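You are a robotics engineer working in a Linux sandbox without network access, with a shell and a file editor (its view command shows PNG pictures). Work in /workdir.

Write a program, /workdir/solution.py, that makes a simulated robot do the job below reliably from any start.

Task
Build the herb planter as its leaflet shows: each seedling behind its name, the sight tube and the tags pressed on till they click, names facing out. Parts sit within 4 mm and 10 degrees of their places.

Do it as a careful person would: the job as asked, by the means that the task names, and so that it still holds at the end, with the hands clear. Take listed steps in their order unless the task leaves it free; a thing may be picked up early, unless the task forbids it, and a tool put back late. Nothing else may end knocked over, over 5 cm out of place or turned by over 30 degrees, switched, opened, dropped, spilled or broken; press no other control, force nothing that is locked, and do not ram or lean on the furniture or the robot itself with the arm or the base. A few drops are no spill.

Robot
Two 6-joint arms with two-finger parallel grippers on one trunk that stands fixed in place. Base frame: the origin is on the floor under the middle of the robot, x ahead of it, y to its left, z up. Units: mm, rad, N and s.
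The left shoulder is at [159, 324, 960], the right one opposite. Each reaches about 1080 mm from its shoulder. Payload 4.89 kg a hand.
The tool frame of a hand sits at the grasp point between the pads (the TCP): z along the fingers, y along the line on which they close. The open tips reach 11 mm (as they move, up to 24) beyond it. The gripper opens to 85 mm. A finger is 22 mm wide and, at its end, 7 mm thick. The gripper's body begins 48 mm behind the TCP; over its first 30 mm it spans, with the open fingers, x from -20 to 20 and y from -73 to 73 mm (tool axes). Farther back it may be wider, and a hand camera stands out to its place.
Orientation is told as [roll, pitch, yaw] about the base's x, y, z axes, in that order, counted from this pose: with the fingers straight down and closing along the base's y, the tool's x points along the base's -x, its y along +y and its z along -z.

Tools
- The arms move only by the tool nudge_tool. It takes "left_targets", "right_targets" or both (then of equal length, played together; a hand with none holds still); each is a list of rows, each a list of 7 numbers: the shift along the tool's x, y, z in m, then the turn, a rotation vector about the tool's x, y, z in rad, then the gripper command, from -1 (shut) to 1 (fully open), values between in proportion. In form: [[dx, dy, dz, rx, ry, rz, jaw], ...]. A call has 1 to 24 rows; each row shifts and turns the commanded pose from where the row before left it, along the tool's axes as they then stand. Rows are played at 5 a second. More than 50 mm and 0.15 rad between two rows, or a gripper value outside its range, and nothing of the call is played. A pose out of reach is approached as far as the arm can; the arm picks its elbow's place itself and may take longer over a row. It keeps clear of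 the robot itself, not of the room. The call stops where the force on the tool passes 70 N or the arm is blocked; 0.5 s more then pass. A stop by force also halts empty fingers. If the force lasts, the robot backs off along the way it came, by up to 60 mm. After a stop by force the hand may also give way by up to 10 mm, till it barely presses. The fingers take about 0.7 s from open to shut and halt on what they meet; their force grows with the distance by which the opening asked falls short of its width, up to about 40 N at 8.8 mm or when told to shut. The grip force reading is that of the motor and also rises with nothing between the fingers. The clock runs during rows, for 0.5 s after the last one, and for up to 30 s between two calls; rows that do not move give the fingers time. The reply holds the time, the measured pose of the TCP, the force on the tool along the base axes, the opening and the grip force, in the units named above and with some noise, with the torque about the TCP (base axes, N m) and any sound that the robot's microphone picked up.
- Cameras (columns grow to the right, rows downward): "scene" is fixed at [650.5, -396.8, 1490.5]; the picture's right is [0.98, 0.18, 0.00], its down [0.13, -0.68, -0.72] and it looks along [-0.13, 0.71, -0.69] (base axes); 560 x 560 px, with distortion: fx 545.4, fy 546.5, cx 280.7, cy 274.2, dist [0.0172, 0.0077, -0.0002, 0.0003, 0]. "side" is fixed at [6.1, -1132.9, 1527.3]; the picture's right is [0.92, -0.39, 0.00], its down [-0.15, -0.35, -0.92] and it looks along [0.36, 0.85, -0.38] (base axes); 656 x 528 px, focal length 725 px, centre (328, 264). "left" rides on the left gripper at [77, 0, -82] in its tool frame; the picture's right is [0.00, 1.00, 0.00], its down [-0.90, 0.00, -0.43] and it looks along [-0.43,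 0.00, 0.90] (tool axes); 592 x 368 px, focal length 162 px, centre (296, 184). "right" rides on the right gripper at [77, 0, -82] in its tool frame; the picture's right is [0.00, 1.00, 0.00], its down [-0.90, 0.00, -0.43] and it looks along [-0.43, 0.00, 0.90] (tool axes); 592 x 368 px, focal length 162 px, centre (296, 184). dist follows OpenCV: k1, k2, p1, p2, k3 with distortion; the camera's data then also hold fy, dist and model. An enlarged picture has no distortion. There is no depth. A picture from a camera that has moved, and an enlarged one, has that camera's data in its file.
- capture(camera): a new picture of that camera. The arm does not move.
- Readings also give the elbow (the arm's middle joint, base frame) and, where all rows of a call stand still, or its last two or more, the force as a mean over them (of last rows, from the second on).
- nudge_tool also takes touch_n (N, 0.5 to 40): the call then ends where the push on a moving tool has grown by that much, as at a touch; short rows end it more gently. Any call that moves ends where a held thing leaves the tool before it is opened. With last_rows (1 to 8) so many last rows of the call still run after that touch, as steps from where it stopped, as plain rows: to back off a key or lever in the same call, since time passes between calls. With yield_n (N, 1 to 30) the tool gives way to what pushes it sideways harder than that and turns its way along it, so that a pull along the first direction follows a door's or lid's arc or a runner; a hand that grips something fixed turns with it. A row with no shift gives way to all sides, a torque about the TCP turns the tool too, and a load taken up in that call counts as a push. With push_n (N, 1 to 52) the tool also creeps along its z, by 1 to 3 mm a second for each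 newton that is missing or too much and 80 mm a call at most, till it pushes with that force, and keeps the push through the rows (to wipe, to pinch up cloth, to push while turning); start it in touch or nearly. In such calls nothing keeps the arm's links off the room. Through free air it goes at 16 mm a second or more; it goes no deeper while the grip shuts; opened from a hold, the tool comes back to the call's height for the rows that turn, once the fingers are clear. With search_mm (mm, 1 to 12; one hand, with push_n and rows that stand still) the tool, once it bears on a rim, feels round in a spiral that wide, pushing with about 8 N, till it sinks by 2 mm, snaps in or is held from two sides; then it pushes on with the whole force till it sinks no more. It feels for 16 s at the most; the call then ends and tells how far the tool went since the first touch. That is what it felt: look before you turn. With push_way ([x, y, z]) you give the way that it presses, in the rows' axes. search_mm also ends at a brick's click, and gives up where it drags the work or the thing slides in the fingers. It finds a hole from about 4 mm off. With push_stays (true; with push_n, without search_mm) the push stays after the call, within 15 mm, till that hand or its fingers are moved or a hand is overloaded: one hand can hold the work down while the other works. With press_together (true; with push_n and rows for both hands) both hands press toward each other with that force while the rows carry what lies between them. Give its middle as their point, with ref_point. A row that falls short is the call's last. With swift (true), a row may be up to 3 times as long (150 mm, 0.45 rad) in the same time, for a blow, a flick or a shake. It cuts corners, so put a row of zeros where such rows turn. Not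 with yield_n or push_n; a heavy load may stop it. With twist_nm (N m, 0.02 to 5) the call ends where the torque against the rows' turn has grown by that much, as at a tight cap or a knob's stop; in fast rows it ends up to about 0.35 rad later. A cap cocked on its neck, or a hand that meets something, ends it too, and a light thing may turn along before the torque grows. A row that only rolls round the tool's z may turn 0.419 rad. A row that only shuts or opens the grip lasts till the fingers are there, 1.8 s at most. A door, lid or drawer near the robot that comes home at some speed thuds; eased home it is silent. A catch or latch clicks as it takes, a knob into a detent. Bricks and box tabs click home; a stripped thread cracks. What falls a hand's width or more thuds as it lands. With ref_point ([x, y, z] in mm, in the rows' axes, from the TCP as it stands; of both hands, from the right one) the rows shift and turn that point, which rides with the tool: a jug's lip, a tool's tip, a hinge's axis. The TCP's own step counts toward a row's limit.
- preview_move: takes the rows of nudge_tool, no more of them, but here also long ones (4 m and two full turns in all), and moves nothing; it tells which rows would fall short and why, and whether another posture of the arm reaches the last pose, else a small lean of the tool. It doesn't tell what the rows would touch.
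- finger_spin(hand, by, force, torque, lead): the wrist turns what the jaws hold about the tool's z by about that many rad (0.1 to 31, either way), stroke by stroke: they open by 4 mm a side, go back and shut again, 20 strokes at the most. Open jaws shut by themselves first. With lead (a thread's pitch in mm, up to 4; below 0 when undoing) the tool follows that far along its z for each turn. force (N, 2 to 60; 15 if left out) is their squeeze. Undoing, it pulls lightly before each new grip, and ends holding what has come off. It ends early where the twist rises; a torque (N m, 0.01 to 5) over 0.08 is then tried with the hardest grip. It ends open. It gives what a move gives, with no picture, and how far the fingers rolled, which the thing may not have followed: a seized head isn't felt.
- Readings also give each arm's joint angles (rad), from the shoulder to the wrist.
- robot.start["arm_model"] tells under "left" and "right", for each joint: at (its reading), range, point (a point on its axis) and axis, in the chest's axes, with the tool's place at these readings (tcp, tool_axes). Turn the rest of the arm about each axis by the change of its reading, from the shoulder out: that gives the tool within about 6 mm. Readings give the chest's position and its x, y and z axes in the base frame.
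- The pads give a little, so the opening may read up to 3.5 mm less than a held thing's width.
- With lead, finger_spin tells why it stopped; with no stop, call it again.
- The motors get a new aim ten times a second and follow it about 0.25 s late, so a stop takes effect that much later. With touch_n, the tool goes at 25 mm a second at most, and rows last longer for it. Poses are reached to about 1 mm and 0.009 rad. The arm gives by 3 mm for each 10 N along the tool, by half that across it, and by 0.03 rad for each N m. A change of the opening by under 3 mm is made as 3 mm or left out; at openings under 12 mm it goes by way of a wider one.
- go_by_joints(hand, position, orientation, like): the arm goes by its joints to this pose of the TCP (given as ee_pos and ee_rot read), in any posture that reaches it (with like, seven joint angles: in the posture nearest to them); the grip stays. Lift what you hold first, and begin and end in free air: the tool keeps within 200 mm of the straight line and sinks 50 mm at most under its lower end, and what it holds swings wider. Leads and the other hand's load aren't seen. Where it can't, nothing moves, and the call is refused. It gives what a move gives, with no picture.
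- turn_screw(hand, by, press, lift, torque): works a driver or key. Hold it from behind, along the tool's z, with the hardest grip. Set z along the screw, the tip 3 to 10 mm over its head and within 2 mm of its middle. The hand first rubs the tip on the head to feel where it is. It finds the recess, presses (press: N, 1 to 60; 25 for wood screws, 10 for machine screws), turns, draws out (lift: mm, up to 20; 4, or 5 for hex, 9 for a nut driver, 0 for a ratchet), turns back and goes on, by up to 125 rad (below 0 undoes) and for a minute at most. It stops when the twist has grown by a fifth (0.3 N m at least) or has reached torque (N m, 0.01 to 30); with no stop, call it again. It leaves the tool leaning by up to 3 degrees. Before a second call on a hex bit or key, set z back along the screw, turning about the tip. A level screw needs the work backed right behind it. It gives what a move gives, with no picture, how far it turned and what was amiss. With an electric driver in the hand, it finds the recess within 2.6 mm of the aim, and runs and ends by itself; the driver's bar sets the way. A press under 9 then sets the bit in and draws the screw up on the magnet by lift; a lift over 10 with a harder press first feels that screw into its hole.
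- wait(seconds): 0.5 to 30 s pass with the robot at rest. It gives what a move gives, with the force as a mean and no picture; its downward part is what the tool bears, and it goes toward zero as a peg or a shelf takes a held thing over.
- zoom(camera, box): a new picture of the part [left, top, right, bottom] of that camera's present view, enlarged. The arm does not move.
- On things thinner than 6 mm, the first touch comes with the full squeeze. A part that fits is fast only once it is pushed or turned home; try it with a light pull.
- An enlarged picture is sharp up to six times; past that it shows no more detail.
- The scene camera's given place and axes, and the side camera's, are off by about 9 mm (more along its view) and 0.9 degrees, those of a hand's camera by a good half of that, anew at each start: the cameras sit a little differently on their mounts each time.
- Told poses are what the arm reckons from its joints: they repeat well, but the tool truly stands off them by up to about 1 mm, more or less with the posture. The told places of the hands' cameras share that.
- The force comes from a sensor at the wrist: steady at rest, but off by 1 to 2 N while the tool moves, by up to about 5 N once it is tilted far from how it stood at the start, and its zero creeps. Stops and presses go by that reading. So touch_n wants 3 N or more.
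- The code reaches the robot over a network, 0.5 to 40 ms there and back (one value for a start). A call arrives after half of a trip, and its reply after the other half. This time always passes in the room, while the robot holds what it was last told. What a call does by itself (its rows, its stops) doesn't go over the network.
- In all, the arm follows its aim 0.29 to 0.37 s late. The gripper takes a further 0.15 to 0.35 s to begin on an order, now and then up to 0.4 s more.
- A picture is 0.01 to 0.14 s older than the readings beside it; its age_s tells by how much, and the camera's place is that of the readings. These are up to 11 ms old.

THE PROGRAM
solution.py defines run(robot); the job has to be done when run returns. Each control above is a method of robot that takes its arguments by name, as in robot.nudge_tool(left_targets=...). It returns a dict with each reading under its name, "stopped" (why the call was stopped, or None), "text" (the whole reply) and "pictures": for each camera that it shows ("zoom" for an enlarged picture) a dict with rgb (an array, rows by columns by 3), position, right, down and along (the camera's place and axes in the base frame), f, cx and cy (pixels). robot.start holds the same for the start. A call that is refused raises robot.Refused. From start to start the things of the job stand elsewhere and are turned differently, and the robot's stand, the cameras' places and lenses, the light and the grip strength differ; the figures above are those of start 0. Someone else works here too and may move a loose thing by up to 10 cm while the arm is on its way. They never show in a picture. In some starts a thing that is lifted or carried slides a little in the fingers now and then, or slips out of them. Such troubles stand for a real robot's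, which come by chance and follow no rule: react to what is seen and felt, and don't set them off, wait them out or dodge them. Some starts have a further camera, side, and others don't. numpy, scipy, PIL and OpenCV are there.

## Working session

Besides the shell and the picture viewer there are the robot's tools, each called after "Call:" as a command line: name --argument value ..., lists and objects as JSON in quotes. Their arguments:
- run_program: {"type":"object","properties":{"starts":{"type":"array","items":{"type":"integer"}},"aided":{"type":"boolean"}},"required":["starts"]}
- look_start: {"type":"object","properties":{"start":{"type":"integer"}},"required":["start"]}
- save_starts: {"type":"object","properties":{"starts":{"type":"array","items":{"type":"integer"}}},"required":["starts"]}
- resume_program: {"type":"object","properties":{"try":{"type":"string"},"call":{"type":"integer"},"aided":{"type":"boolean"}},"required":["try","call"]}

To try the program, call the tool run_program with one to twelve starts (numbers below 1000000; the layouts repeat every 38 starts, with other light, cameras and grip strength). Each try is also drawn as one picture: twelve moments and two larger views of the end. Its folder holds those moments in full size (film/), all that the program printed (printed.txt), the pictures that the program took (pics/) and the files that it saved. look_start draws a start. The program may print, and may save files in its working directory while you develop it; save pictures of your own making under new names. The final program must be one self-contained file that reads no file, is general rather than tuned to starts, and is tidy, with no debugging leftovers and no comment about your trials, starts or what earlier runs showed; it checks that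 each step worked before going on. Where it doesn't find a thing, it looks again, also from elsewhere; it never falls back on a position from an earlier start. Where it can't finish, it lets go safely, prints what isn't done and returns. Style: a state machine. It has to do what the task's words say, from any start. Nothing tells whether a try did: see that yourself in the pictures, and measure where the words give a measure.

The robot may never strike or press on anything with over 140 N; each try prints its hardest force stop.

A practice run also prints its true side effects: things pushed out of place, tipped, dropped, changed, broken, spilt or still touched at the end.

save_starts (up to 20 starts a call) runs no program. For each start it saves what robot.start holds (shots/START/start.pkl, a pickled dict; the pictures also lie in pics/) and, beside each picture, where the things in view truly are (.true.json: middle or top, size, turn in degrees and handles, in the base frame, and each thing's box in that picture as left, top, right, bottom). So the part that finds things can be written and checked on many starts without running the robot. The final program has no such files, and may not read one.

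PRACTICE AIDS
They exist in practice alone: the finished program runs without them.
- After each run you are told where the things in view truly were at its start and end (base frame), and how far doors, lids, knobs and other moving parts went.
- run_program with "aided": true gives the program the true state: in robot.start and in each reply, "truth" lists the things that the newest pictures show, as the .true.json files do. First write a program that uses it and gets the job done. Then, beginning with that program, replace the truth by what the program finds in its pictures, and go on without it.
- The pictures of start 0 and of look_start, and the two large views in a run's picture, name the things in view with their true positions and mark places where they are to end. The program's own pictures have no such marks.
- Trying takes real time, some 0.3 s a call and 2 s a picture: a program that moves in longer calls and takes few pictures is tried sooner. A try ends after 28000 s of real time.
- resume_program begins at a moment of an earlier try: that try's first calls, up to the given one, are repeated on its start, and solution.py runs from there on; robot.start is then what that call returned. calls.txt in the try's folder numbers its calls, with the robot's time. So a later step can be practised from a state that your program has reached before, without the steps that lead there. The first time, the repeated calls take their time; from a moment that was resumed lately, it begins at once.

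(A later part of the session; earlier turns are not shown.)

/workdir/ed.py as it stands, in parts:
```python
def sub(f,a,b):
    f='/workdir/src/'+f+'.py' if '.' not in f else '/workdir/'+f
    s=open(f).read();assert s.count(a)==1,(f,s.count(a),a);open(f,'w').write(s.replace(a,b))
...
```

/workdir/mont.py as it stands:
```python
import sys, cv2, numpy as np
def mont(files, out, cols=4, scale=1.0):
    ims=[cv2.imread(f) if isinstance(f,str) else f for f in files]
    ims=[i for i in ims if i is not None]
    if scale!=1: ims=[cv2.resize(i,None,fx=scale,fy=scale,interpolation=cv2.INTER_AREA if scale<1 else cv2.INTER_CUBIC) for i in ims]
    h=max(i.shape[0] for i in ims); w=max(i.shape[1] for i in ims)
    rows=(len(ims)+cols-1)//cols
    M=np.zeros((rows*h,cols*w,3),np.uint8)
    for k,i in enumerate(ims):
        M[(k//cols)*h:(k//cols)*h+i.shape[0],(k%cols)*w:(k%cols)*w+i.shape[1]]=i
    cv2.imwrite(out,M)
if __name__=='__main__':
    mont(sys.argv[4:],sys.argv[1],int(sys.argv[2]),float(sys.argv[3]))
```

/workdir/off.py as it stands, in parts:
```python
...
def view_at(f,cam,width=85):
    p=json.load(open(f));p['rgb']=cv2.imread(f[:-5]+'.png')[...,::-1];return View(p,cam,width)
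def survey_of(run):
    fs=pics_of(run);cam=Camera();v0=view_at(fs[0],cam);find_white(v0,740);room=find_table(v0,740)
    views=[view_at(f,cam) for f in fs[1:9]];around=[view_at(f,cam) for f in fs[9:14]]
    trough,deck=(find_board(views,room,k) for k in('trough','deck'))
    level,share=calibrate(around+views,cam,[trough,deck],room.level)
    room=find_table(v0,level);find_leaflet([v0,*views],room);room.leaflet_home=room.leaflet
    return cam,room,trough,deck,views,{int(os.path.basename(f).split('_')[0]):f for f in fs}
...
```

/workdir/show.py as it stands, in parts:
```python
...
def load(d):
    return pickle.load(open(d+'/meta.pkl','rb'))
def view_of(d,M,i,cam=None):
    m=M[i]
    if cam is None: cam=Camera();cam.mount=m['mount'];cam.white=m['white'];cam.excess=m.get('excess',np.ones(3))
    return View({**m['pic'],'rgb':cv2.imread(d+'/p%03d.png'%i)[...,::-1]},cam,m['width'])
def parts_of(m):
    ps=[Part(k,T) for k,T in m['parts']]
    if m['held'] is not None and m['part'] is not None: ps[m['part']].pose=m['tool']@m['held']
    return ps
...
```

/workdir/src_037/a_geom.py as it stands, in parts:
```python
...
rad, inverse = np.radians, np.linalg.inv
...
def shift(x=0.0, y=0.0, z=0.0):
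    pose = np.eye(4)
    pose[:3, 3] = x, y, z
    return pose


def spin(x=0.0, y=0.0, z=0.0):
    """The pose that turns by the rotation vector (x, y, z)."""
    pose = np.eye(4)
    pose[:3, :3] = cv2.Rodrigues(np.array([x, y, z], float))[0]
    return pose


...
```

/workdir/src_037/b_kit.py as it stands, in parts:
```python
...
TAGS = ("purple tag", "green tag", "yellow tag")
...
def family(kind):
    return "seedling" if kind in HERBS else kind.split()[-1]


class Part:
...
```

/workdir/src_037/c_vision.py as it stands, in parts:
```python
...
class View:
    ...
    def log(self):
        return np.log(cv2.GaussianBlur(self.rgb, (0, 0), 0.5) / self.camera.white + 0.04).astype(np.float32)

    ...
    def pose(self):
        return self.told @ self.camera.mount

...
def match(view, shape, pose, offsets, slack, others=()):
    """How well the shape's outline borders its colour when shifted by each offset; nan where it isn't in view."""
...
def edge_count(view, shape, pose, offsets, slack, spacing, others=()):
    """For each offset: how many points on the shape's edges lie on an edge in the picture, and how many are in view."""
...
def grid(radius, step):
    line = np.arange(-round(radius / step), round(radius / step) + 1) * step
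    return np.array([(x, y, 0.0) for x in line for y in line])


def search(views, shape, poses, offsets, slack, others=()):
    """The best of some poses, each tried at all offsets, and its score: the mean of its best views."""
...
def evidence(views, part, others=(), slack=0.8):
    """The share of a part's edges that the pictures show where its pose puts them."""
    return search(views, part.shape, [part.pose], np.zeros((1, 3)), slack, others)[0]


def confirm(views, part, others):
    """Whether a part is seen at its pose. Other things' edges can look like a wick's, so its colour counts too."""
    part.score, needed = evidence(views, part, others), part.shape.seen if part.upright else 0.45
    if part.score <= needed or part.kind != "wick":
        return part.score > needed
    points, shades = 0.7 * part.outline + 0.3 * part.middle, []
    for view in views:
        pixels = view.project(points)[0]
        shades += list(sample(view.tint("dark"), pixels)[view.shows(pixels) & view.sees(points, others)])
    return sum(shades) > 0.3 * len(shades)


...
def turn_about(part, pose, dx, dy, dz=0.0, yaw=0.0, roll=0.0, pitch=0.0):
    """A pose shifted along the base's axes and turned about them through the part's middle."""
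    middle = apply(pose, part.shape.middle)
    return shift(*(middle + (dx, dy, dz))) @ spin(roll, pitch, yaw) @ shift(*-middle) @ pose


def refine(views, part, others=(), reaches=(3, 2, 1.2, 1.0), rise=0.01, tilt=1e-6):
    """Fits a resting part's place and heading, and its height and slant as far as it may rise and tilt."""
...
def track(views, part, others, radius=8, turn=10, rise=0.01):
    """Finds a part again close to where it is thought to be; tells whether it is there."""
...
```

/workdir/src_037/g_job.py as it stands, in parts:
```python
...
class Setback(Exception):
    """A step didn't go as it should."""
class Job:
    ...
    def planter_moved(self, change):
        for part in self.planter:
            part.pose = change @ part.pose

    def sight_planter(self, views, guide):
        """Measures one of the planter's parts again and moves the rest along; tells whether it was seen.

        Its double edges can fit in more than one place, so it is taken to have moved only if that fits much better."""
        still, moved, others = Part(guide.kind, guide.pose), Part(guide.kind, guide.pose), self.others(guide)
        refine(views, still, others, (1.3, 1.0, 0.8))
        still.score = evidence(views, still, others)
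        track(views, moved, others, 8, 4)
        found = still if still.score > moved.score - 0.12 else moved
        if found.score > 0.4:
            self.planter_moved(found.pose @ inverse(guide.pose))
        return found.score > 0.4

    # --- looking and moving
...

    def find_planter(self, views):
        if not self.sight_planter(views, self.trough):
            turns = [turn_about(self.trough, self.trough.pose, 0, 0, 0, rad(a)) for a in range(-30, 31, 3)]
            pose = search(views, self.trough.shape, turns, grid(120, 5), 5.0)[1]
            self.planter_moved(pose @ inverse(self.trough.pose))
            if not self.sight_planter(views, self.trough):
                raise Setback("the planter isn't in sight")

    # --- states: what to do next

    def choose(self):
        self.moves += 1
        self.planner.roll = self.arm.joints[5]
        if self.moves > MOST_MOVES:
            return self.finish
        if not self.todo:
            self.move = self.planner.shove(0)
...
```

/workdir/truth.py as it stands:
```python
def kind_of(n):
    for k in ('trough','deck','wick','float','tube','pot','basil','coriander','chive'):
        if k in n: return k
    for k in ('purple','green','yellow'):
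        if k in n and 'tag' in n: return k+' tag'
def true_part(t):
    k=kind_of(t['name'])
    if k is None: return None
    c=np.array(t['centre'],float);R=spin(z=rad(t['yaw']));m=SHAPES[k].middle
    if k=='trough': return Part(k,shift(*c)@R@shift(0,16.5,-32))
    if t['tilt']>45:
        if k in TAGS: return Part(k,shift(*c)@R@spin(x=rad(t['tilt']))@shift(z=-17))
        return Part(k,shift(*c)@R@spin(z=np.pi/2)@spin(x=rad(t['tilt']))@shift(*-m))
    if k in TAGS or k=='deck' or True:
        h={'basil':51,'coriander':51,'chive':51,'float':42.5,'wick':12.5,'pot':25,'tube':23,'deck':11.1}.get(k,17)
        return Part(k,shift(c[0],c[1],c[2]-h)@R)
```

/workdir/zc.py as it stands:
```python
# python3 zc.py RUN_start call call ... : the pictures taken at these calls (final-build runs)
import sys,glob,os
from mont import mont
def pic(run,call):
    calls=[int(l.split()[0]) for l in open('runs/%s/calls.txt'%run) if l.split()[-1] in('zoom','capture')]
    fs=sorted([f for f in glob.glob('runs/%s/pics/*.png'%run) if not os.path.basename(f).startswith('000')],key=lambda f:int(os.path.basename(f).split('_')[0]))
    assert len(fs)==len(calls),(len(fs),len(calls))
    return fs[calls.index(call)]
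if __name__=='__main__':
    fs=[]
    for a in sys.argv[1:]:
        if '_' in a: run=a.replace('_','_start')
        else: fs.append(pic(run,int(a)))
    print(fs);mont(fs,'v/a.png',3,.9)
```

View /workdir/v/a.png

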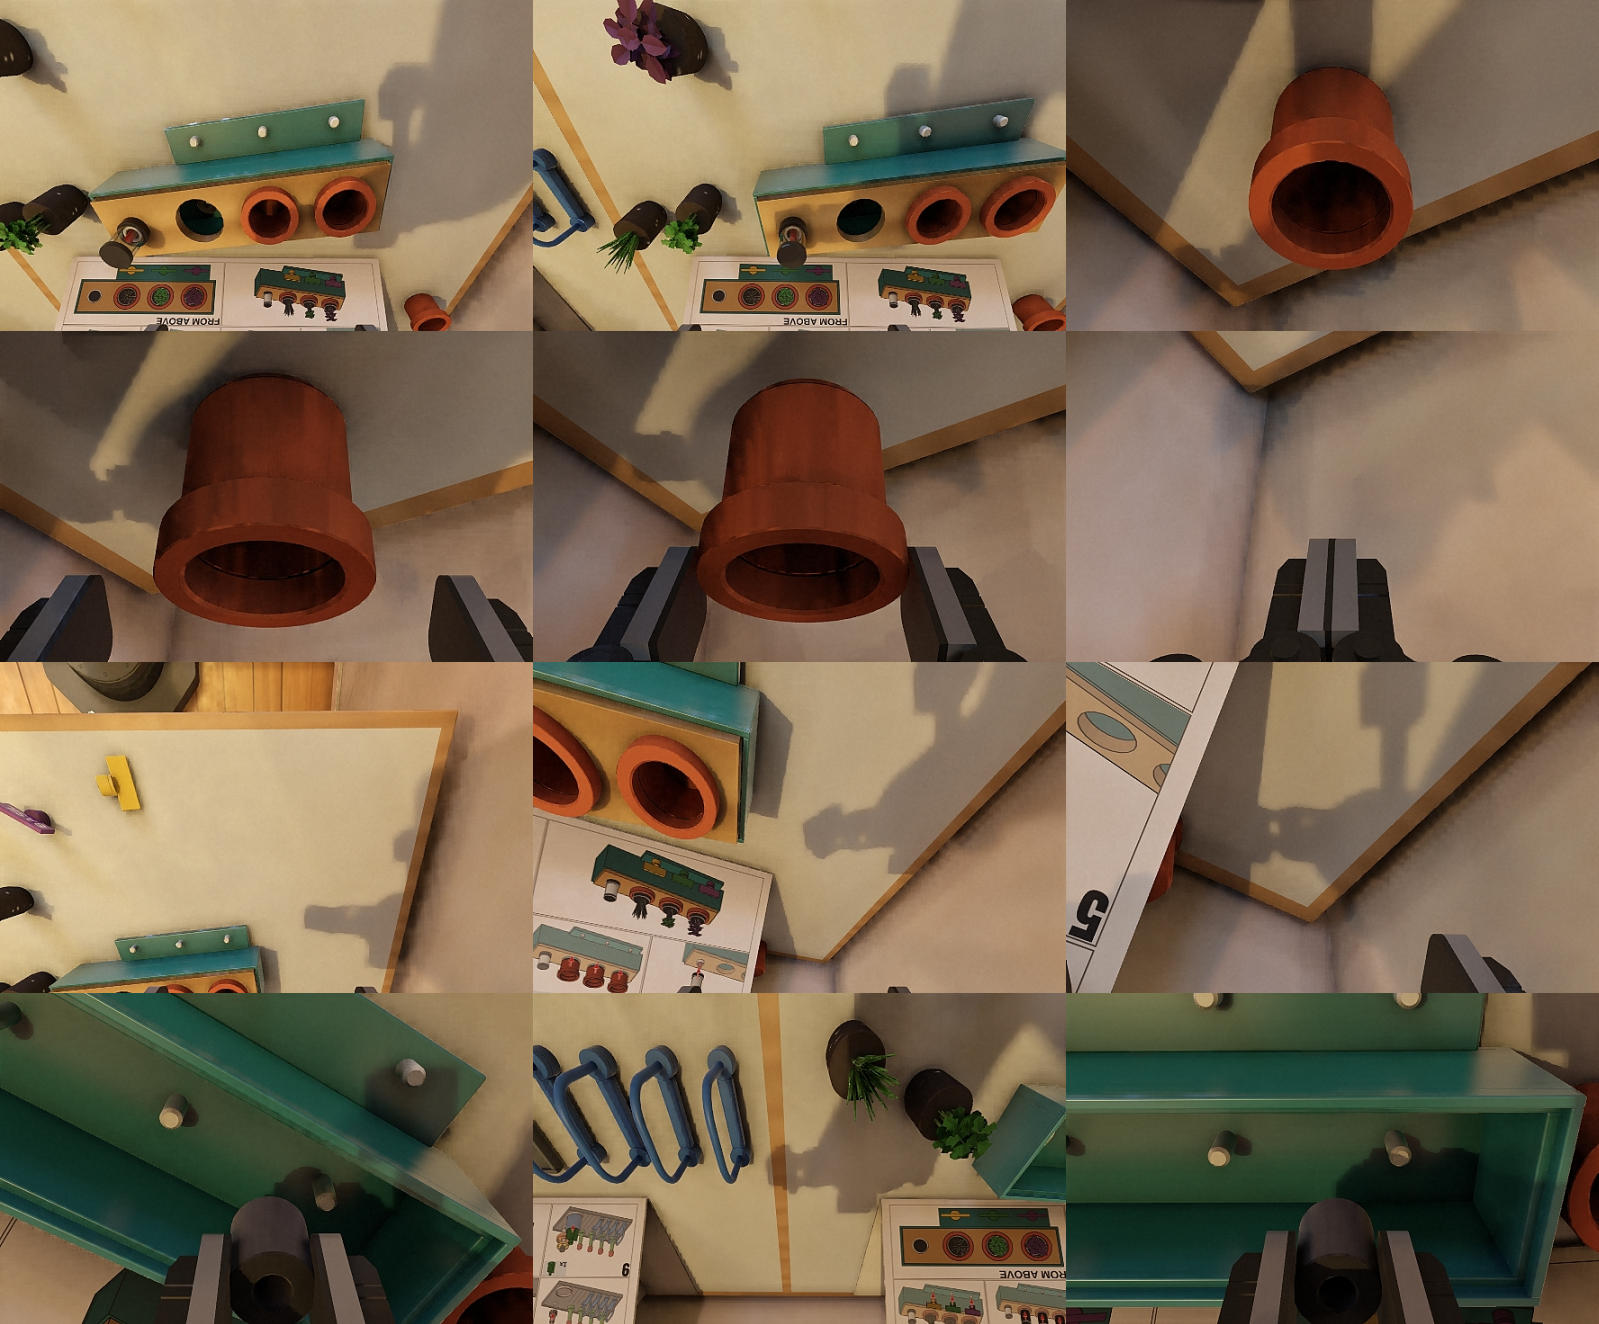

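```bash
cd /workdir && grep -a -h -o "setback in [a-z_]*: the [a-z ]* \(slipped\|isn't seen in the fingers\|has turned too far\)" runs/02[0-57-9]_*/log.txt runs/030_*/log.txt runs/03[1678]_*/printed.txt | sort | uniq -c | sort -rn; ls -d runs/02[0-57-9]_* runs/030_* runs/03[1678]_* | wc -l
python3 - <<'E'
import glob,re,numpy as np
for f in sorted(glob.glob('/workdir/runs/02[0589]_*/log.txt')+glob.glob('/workdir/runs/030_*/log.txt')):
    t=open(f,errors='ignore').read()
    if 'DROP' in t: continue
    kind='';out=[]
    for l in t.split('\n'):
        m=re.match(r'  plan #\d+ ([a-z ]+) \[.*tilt (\d+)',l)
        if m: kind=m.group(1)+'/'+m.group(2)
        m=re.search(r'in_hand [\d.]+ d \[(.*?)\] \[(.*?)\]',l)
        if m:
            d=np.array(m.group(1).split(),float)
            if np.linalg.norm(d)>2.5: out.append('%s %s %s'%(kind,d.round().tolist(),m.group(2).split()[1]))
        if 'slipped' in l: out.append('SLIP '+kind)
    if out: print(f.split('/')[3],'; '.join(out)[:230])
E
```

```text
     12 setback in carry: the wick slipped
      8 setback in carry: the green tag isn't seen in the fingers
      5 setback in carry: the tube slipped
      5 setback in carry: the pot slipped
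      4 setback in carry: the purple tag slipped
      4 setback in carry: the purple tag has turned too far
      4 setback in carry: the basil slipped
      3 setback in carry: the yellow tag slipped
      3 setback in carry: the tube has turned too far
      2 setback in grasp: the pot slipped
      2 setback in grasp: the float isn't seen in the fingers
      2 setback in carry: the wick isn't seen in the fingers
      2 setback in carry: the green tag has turned too far
      1 setback in insert: the deck slipped
      1 setback in grasp: the yellow tag slipped
      1 setback in grasp: the float slipped
      1 setback in grasp: the deck slipped
      1 setback in grasp: the deck isn't seen in the fingers
      1 setback in grasp: the basil slipped
      1 setback in carry: the green tag slipped
      1 setback in carry: the float slipped
      1 setback in carry: the deck slipped
      1 setback in carry: the coriander slipped
      1 setback in carry: the chive slipped
122
020_start0 wick/8 [2.0, 0.0, 6.0] 0.; basil/0 [0.0, 1.0, -2.0] 1.6; chive/0 [0.0, 0.0, -4.0] 0.2; green tag/23 [-1.0, -0.0, 3.0] 0.2
020_start14 coriander/0 [0.0, 0.0, -3.0] 0.2
020_start2 pot/0 [2.0, -0.0, 2.0] 1.9
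020_start3 basil/0 [-0.0, 0.0, 3.0] -0.2
020_start30 tube/30 [-2.0, -0.0, 3.0] 1.9; basil/0 [0.0, 0.0, -3.0] 0.3
020_start32 basil/0 [-1.0, 0.0, -3.0] 0.3; chive/0 [1.0, -0.0, -2.0] 1.5
020_start33 chive/0 [1.0, 0.0, -4.0] 0.2
020_start34 chive/0 [1.0, -0.0, -4.0] 0.2; green tag/16 [1.0, -0.0, 4.0] 0.2
020_start36 basil/0 [0.0, 1.0, -3.0] 0.2; SLIP yellow tag/45
020_start6 tube/30 [0.0, 0.0, -3.0] 4.; SLIP basil/0; basil/0 [0.0, 0.0, -3.0] 0.2; coriander/0 [0.0, 0.0, -4.0] 0.2
028_start49 SLIP pot/23; purple tag/16 [0.0, -0.0, 3.0] -2.2; green tag/16 [1.0, -0.0, -3.0] 4.1
028_start77 SLIP purple tag/58
028_start78 chive/0 [2.0, -0.0, -1.0] 0.1
028_start82 basil/0 [0.0, -0.0, -3.0] 0.2; coriander/0 [0.0, 0.0, -4.0] 0.2
028_start84 yellow tag/16 [1.0, -0.0, 2.0] 0.1
028_start86 pot/8 [3.0, -0.0, 3.0] -0.4
028_start89 basil/0 [0.0, 0.0, -3.0] 0.3
028_start90 wick/30 [1.0, 1.0, -3.0] -1.9
029_start102 SLIP float/0; SLIP tube/22; basil/0 [0.0, 1.0, -3.0] 0.3; SLIP basil/0; basil/0 [0.0, -0.0, -3.0] 0.3; basil/0 [0.0, 0.0, 4.0] 0.; coriander/0 [1.0, 0.0, -3.0] 1.5; chive/0 [0.0, 0.0, -3.0] 0.3; yellow tag/16 [-2.0, -0.0, 3.0] -7.
029_start92 SLIP yellow tag/16
029_start93 yellow tag/16 [2.0, -0.0, -4.0] 2.2
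029_start94 green tag/16 [-0.0, -0.0, 3.0] -0.2; SLIP yellow tag/45
029_start95 basil/0 [0.0, -0.0, -3.0] 0.3
029_start97 wick/0 [2.0, -0.0, 7.0] -0.; chive/0 [0.0, 0.0, -3.0] 0.4
029_start99 basil/0 [0.0, 0.0, -3.0] 0.3; basil/0 [-0.0, 0.0, 2.0] -0.4
030_start103 basil/0 [0.0, -0.0, -3.0] 0.2
030_start104 deck/0 [0.0, -0.0, 4.0] -4.; SLIP basil/0
030_start106 yellow tag/0 [1.0, -0.0, -2.0] 1.9
030_start107 coriander/0 [1.0, -0.0, -3.0] 0.2
030_start109 basil/0 [0.0, 0.0, -3.0] 0.3; chive/0 [0.0, 0.0, -4.0] 0.2; SLIP green tag/16; yellow tag/16 [2.0, -0.0, 5.0] -0.3
030_start110 basil/0 [0.0, 0.0, -2.0] 0.3; coriander/0 [0.0, -0.0, -3.0] 0.3; chive/0 [0.0, 0.0, -3.0] 0.4
030_start111 tube/0 [1.0, 0.0, 3.0] -0.4; SLIP purple tag/45; purple tag/16 [2.0, 0.0, 6.0] -0.2; green tag/16 [1.0, -0.0, 3.0] -0.1
030_start112 basil/0 [0.0, 0.0, -3.0] 0.2
030_start113 SLIP deck/0; pot/30 [3.0, -0.0, 2.0] 1.8
030_start94 basil/0 [0.0, 0.0, -2.0] 0.5
```

```bash
cd /workdir && cat > t_rival.py <<'E'
import sys;sys.argv=['x']
exec(open('show.py').read().split("if __name__")[0])
from multiprocessing import Pool
import time
def sight(views,guide,others):
    still,moved=Part(guide.kind,guide.pose),Part(guide.kind,guide.pose)
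    refine(views,still,others,(1.3,1.0,0.8));still.score=evidence(views,still,others)
    track(views,moved,others,8,4)
    found=still if still.score>moved.score-0.12 else moved
    ways=np.outer([d for d in range(-100,101) if abs(d)>8],moved.pose[:3,0])
    return found.score,search(views,guide.shape,[moved.pose],ways,0.8,others)[0]
def one(d):
    M=load(d);out=[];rng=np.random.default_rng(len(d)+len(M))
    for i,m in enumerate(M):
        if m['state'] in('aim','release') and m['part'] is not None:
            ps=parts_of(m);k=ps[m['part']].kind
            if k not in('wick','float','deck')+TAGS or m['state']=='release' and k!='wick': continue
            v=view_of(d,M,i);a=sight([v],ps[0],ps[1:]);b=(0,0)
            if k=='wick':
                s=rng.choice([-1,1])*rng.uniform(12,70);b=sight([v],Part('trough',ps[0].pose@shift(s,rng.uniform(-3,3))),ps[1:])
            out.append((m['state']+' '+family(k),*a,*b))
    return out
if __name__=='__main__':
    t=time.time();R=sum(Pool(8).map(one,sorted(glob.glob('runs/030_*'))[:8]),[])
    for k in sorted({r[0] for r in R}):
        A=np.array([r[1:] for r in R if r[0]==k]);print(k,len(A),'true',np.percentile(A[:,0],(0,10,50)).round(2),'rival-true',np.percentile(A[:,1]-A[:,0],(50,90,100)).round(2),'| shifted',np.percentile(A[:,2],(10,50,90,100)).round(2),'rival-found where >.4',np.sort((A[:,3]-A[:,2])[A[:,2]>.4]).round(2)[:12])
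    print(time.time()-t)
E
nproc; timeout 400 python3 t_rival.py
```

```text
2
aim deck 8 true [0.85 0.86 0.9 ] rival-true [-0.05 -0.    0.01] | shifted [0. 0. 0. 0.] rival-found where >.4 []
aim float 16 true [0.73 0.76 0.81] rival-true [-0.33 -0.22 -0.17] | shifted [0. 0. 0. 0.] rival-found where >.4 []
aim tag 48 true [0.84 0.88 0.91] rival-true [-0.3  -0.23 -0.21] | shifted [0. 0. 0. 0.] rival-found where >.4 []
aim wick 48 true [0.79 0.82 0.87] rival-true [-0.33 -0.21 -0.17] | shifted [0.32 0.44 0.7  0.87] rival-found where >.4 [-0.18 -0.17 -0.13 -0.1  -0.09 -0.09 -0.08 -0.03 -0.03 -0.02 -0.01  0.01]
release wick 24 true [0.61 0.67 0.78] rival-true [-0.28 -0.12 -0.01] | shifted [0.27 0.36 0.54 0.81] rival-found where >.4 [-0.29  0.04  0.07  0.09  0.12  0.13  0.19  0.22  0.33]
92.45080590248108
```

```bash
cd /workdir && python3 - <<'E'
from ed import *
s=open('src/g_job.py').read()
a=s.index('    def find_planter(self, views):');b=s.index('    # --- states: what to do next')
s=s[:a]+'''    def find_planter(self, views):
        """Finds the planter again. Moved lengthwise, it still half fits where it was, so it is always sought widely."""
        trough = self.trough
        turns = [turn_about(trough, trough.pose, 0, 0, 0, rad(a)) for a in range(-30, 31, 3)]
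        far = Part("trough", search(views, trough.shape, turns, grid(120, 6), 5.0)[1])
        refine(views, far, (), (9, 6, 4, 2.5, 1.3, 1.0))
        self.sight_planter(views, trough)
        if overall_evidence(views, far) > overall_evidence(views, trough) + 0.06:
            self.planter_moved(far.pose @ inverse(trough.pose))
        if not self.sight_planter(views, trough):
            raise Setback("the planter isn't in sight")

'''+s[b:]
open('src/g_job.py','w').write(s)
sub('c_vision','''def confirm(views, part, others):''','''def overall_evidence(views, part):
    """Like evidence, but all of the pictures count, not only the best."""
    total, seen = np.sum([edge_count(view, part.shape, part.pose, np.zeros((1, 3)), 0.8, 3.0) for view in views], 0)
    return total[0] / max(seen[0], 1)


def confirm(views, part, others):''')
sub('g_job','''    def sight_planter(self, views, guide):''','''    def sight_planter(self, views, guide, needed=0.4):''')
sub('g_job','''        if found.score > 0.4:
            self.planter_moved(found.pose @ inverse(guide.pose))
        return found.score > 0.4
''','''        if found.score > needed:
            self.planter_moved(found.pose @ inverse(guide.pose))
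        return found.score > needed
''')
E
cat > t_fp.py <<'E'
import sys;sys.argv=['x']
exec(open('show.py').read().split("if __name__")[0])
exec(open('off.py').read().split('from mont import mont')[1].split('def draw')[0]);import json,os,time
from zc import pic
class J(Job):
    def __init__(s,parts,seated): s.parts=parts;s.trough=parts[0];s.seated=seated
def trial(tag,views,parts,seated,off=None):
    j=J([Part(p.kind,p.pose) for p in parts],{});j.seated={k:j.parts[i] for k,i in seated.items()};true=parts[0].pose
    if off is not None: j.planter_moved(true@shift(*off[:2])@spin(z=off[2])@inverse(true))
    t=time.time();e0=overall_evidence(views,j.trough)
    try: j.find_planter(views);r=''
    except Setback as e: r=str(e)
    print(tag,len(seated),off if off is None else np.round(off,2),'e %.2f>%.2f'%(e0,overall_evidence(views,j.trough)),(inverse(true)@j.trough.pose)[:2,3].round(1),j.trough.pose[:2,3].round(),r,'%.0fs'%(time.time()-t),flush=True)
import multiprocessing as mp
def a():
  for run,t0 in(('038_start138',161),('038_start142',164)):
    cam,room,trough,deck,views,F=survey_of(run)
    cs=[int(l.split()[0]) for l in open('runs/%s/calls.txt'%run) if l.split()[-1]=='zoom' and float(l.split()[1])>t0+2][:8]
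    trial(run,[view_at(pic(run,c)[:-4]+'.json',cam) for c in cs],[trough],{})
  b(sorted(glob.glob('runs/028_*')),4)
def b(ds,most):
  rng=np.random.default_rng(1);n=0
  for d in ds:
    M=load(d);ii=[i for i,m in enumerate(M) if m['state']=='search'][:8]
    if len(ii)<8 or n>=most: continue
    n+=1;m=M[ii[0]];ps=parts_of(m);vs=[view_of(d,M,i) for i in ii]
    trial(d,vs,ps,m['seated']);trial(d,vs,ps,m['seated'],(rng.choice([-1,1])*rng.uniform(10,70),rng.uniform(-4,4),rng.uniform(-.02,.02)))
p=mp.Process(target=a);p.start();b(sorted(glob.glob('runs/030_*')),5);p.join()
E
timeout 500 python3 t_fp.py
```

```text
runs/030_start103 1 None e 0.86>0.87 [0.2 0.1] [627. 442.]  22s
038_start138 0 None e 0.23>0.86 [-30.1   4.2] [731. 306.]  18s
runs/030_start103 1 [-6.703e+01 -2.850e+00  2.000e-02] e 0.33>0.87 [0.2 0.1] [627. 442.]  21s
038_start142 0 None e 0.18>0.81 [ 60.6 -12.7] [645. 339.]  17s
runs/030_start104 9 None e 0.62>0.64 [-0.  -0.7] [661. 397.]  17s
runs/028_start49 8 None e 0.64>0.64 [ 0.5 -0.2] [679. 384.]  17s
runs/030_start104 9 [ 2.871e+01 -6.100e-01  1.000e-02] e 0.32>0.64 [-0.  -0.7] [661. 397.]  16s
runs/028_start49 8 [-6.703e+01 -2.850e+00  2.000e-02] e 0.29>0.64 [ 0.5 -0.2] [679. 384.]  16s
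runs/028_start77 6 None e 0.64>0.65 [-0.6  0.3] [697. 295.]  16s
runs/030_start105 4 None e 0.80>0.80 [ 0.3 -0.1] [668. 328.]  19s
runs/028_start77 6 [ 2.871e+01 -6.100e-01  1.000e-02] e 0.32>0.65 [-0.6  0.3] [697. 295.]  17s
runs/030_start105 4 [-4.298e+01 -3.780e+00  1.000e-02] e 0.23>0.80 [ 0.3 -0.1] [668. 328.]  19s
runs/028_start78 4 None e 0.81>0.82 [-0. -0.] [681. 374.]  20s
runs/030_start109 13 None e 0.60>0.60 [-0.1 -0. ] [707. 291.]  17s
runs/030_start109 13 [-4.229e+01 -1.360e+00  1.000e-02] e 0.32>0.60 [-0.1 -0. ] [707. 291.]  17s
runs/028_start78 4 [-4.298e+01 -3.780e+00  1.000e-02] e 0.22>0.82 [-0. -0.] [681. 374.]  19s
runs/030_start111 12 None e 0.62>0.66 [ 1.1 -0.6] [662. 396.]  18s
runs/028_start79 1 None e 0.85>0.86 [ 0.2 -0.3] [671. 296.]  20s
runs/030_start111 12 [-37.21  -2.93  -0.  ] e 0.23>0.66 [ 1.1 -0.6] [662. 396.]  17s
runs/028_start79 1 [-4.229e+01 -1.360e+00  1.000e-02] e 0.30>0.86 [ 0.2 -0.3] [671. 296.]  19s
```

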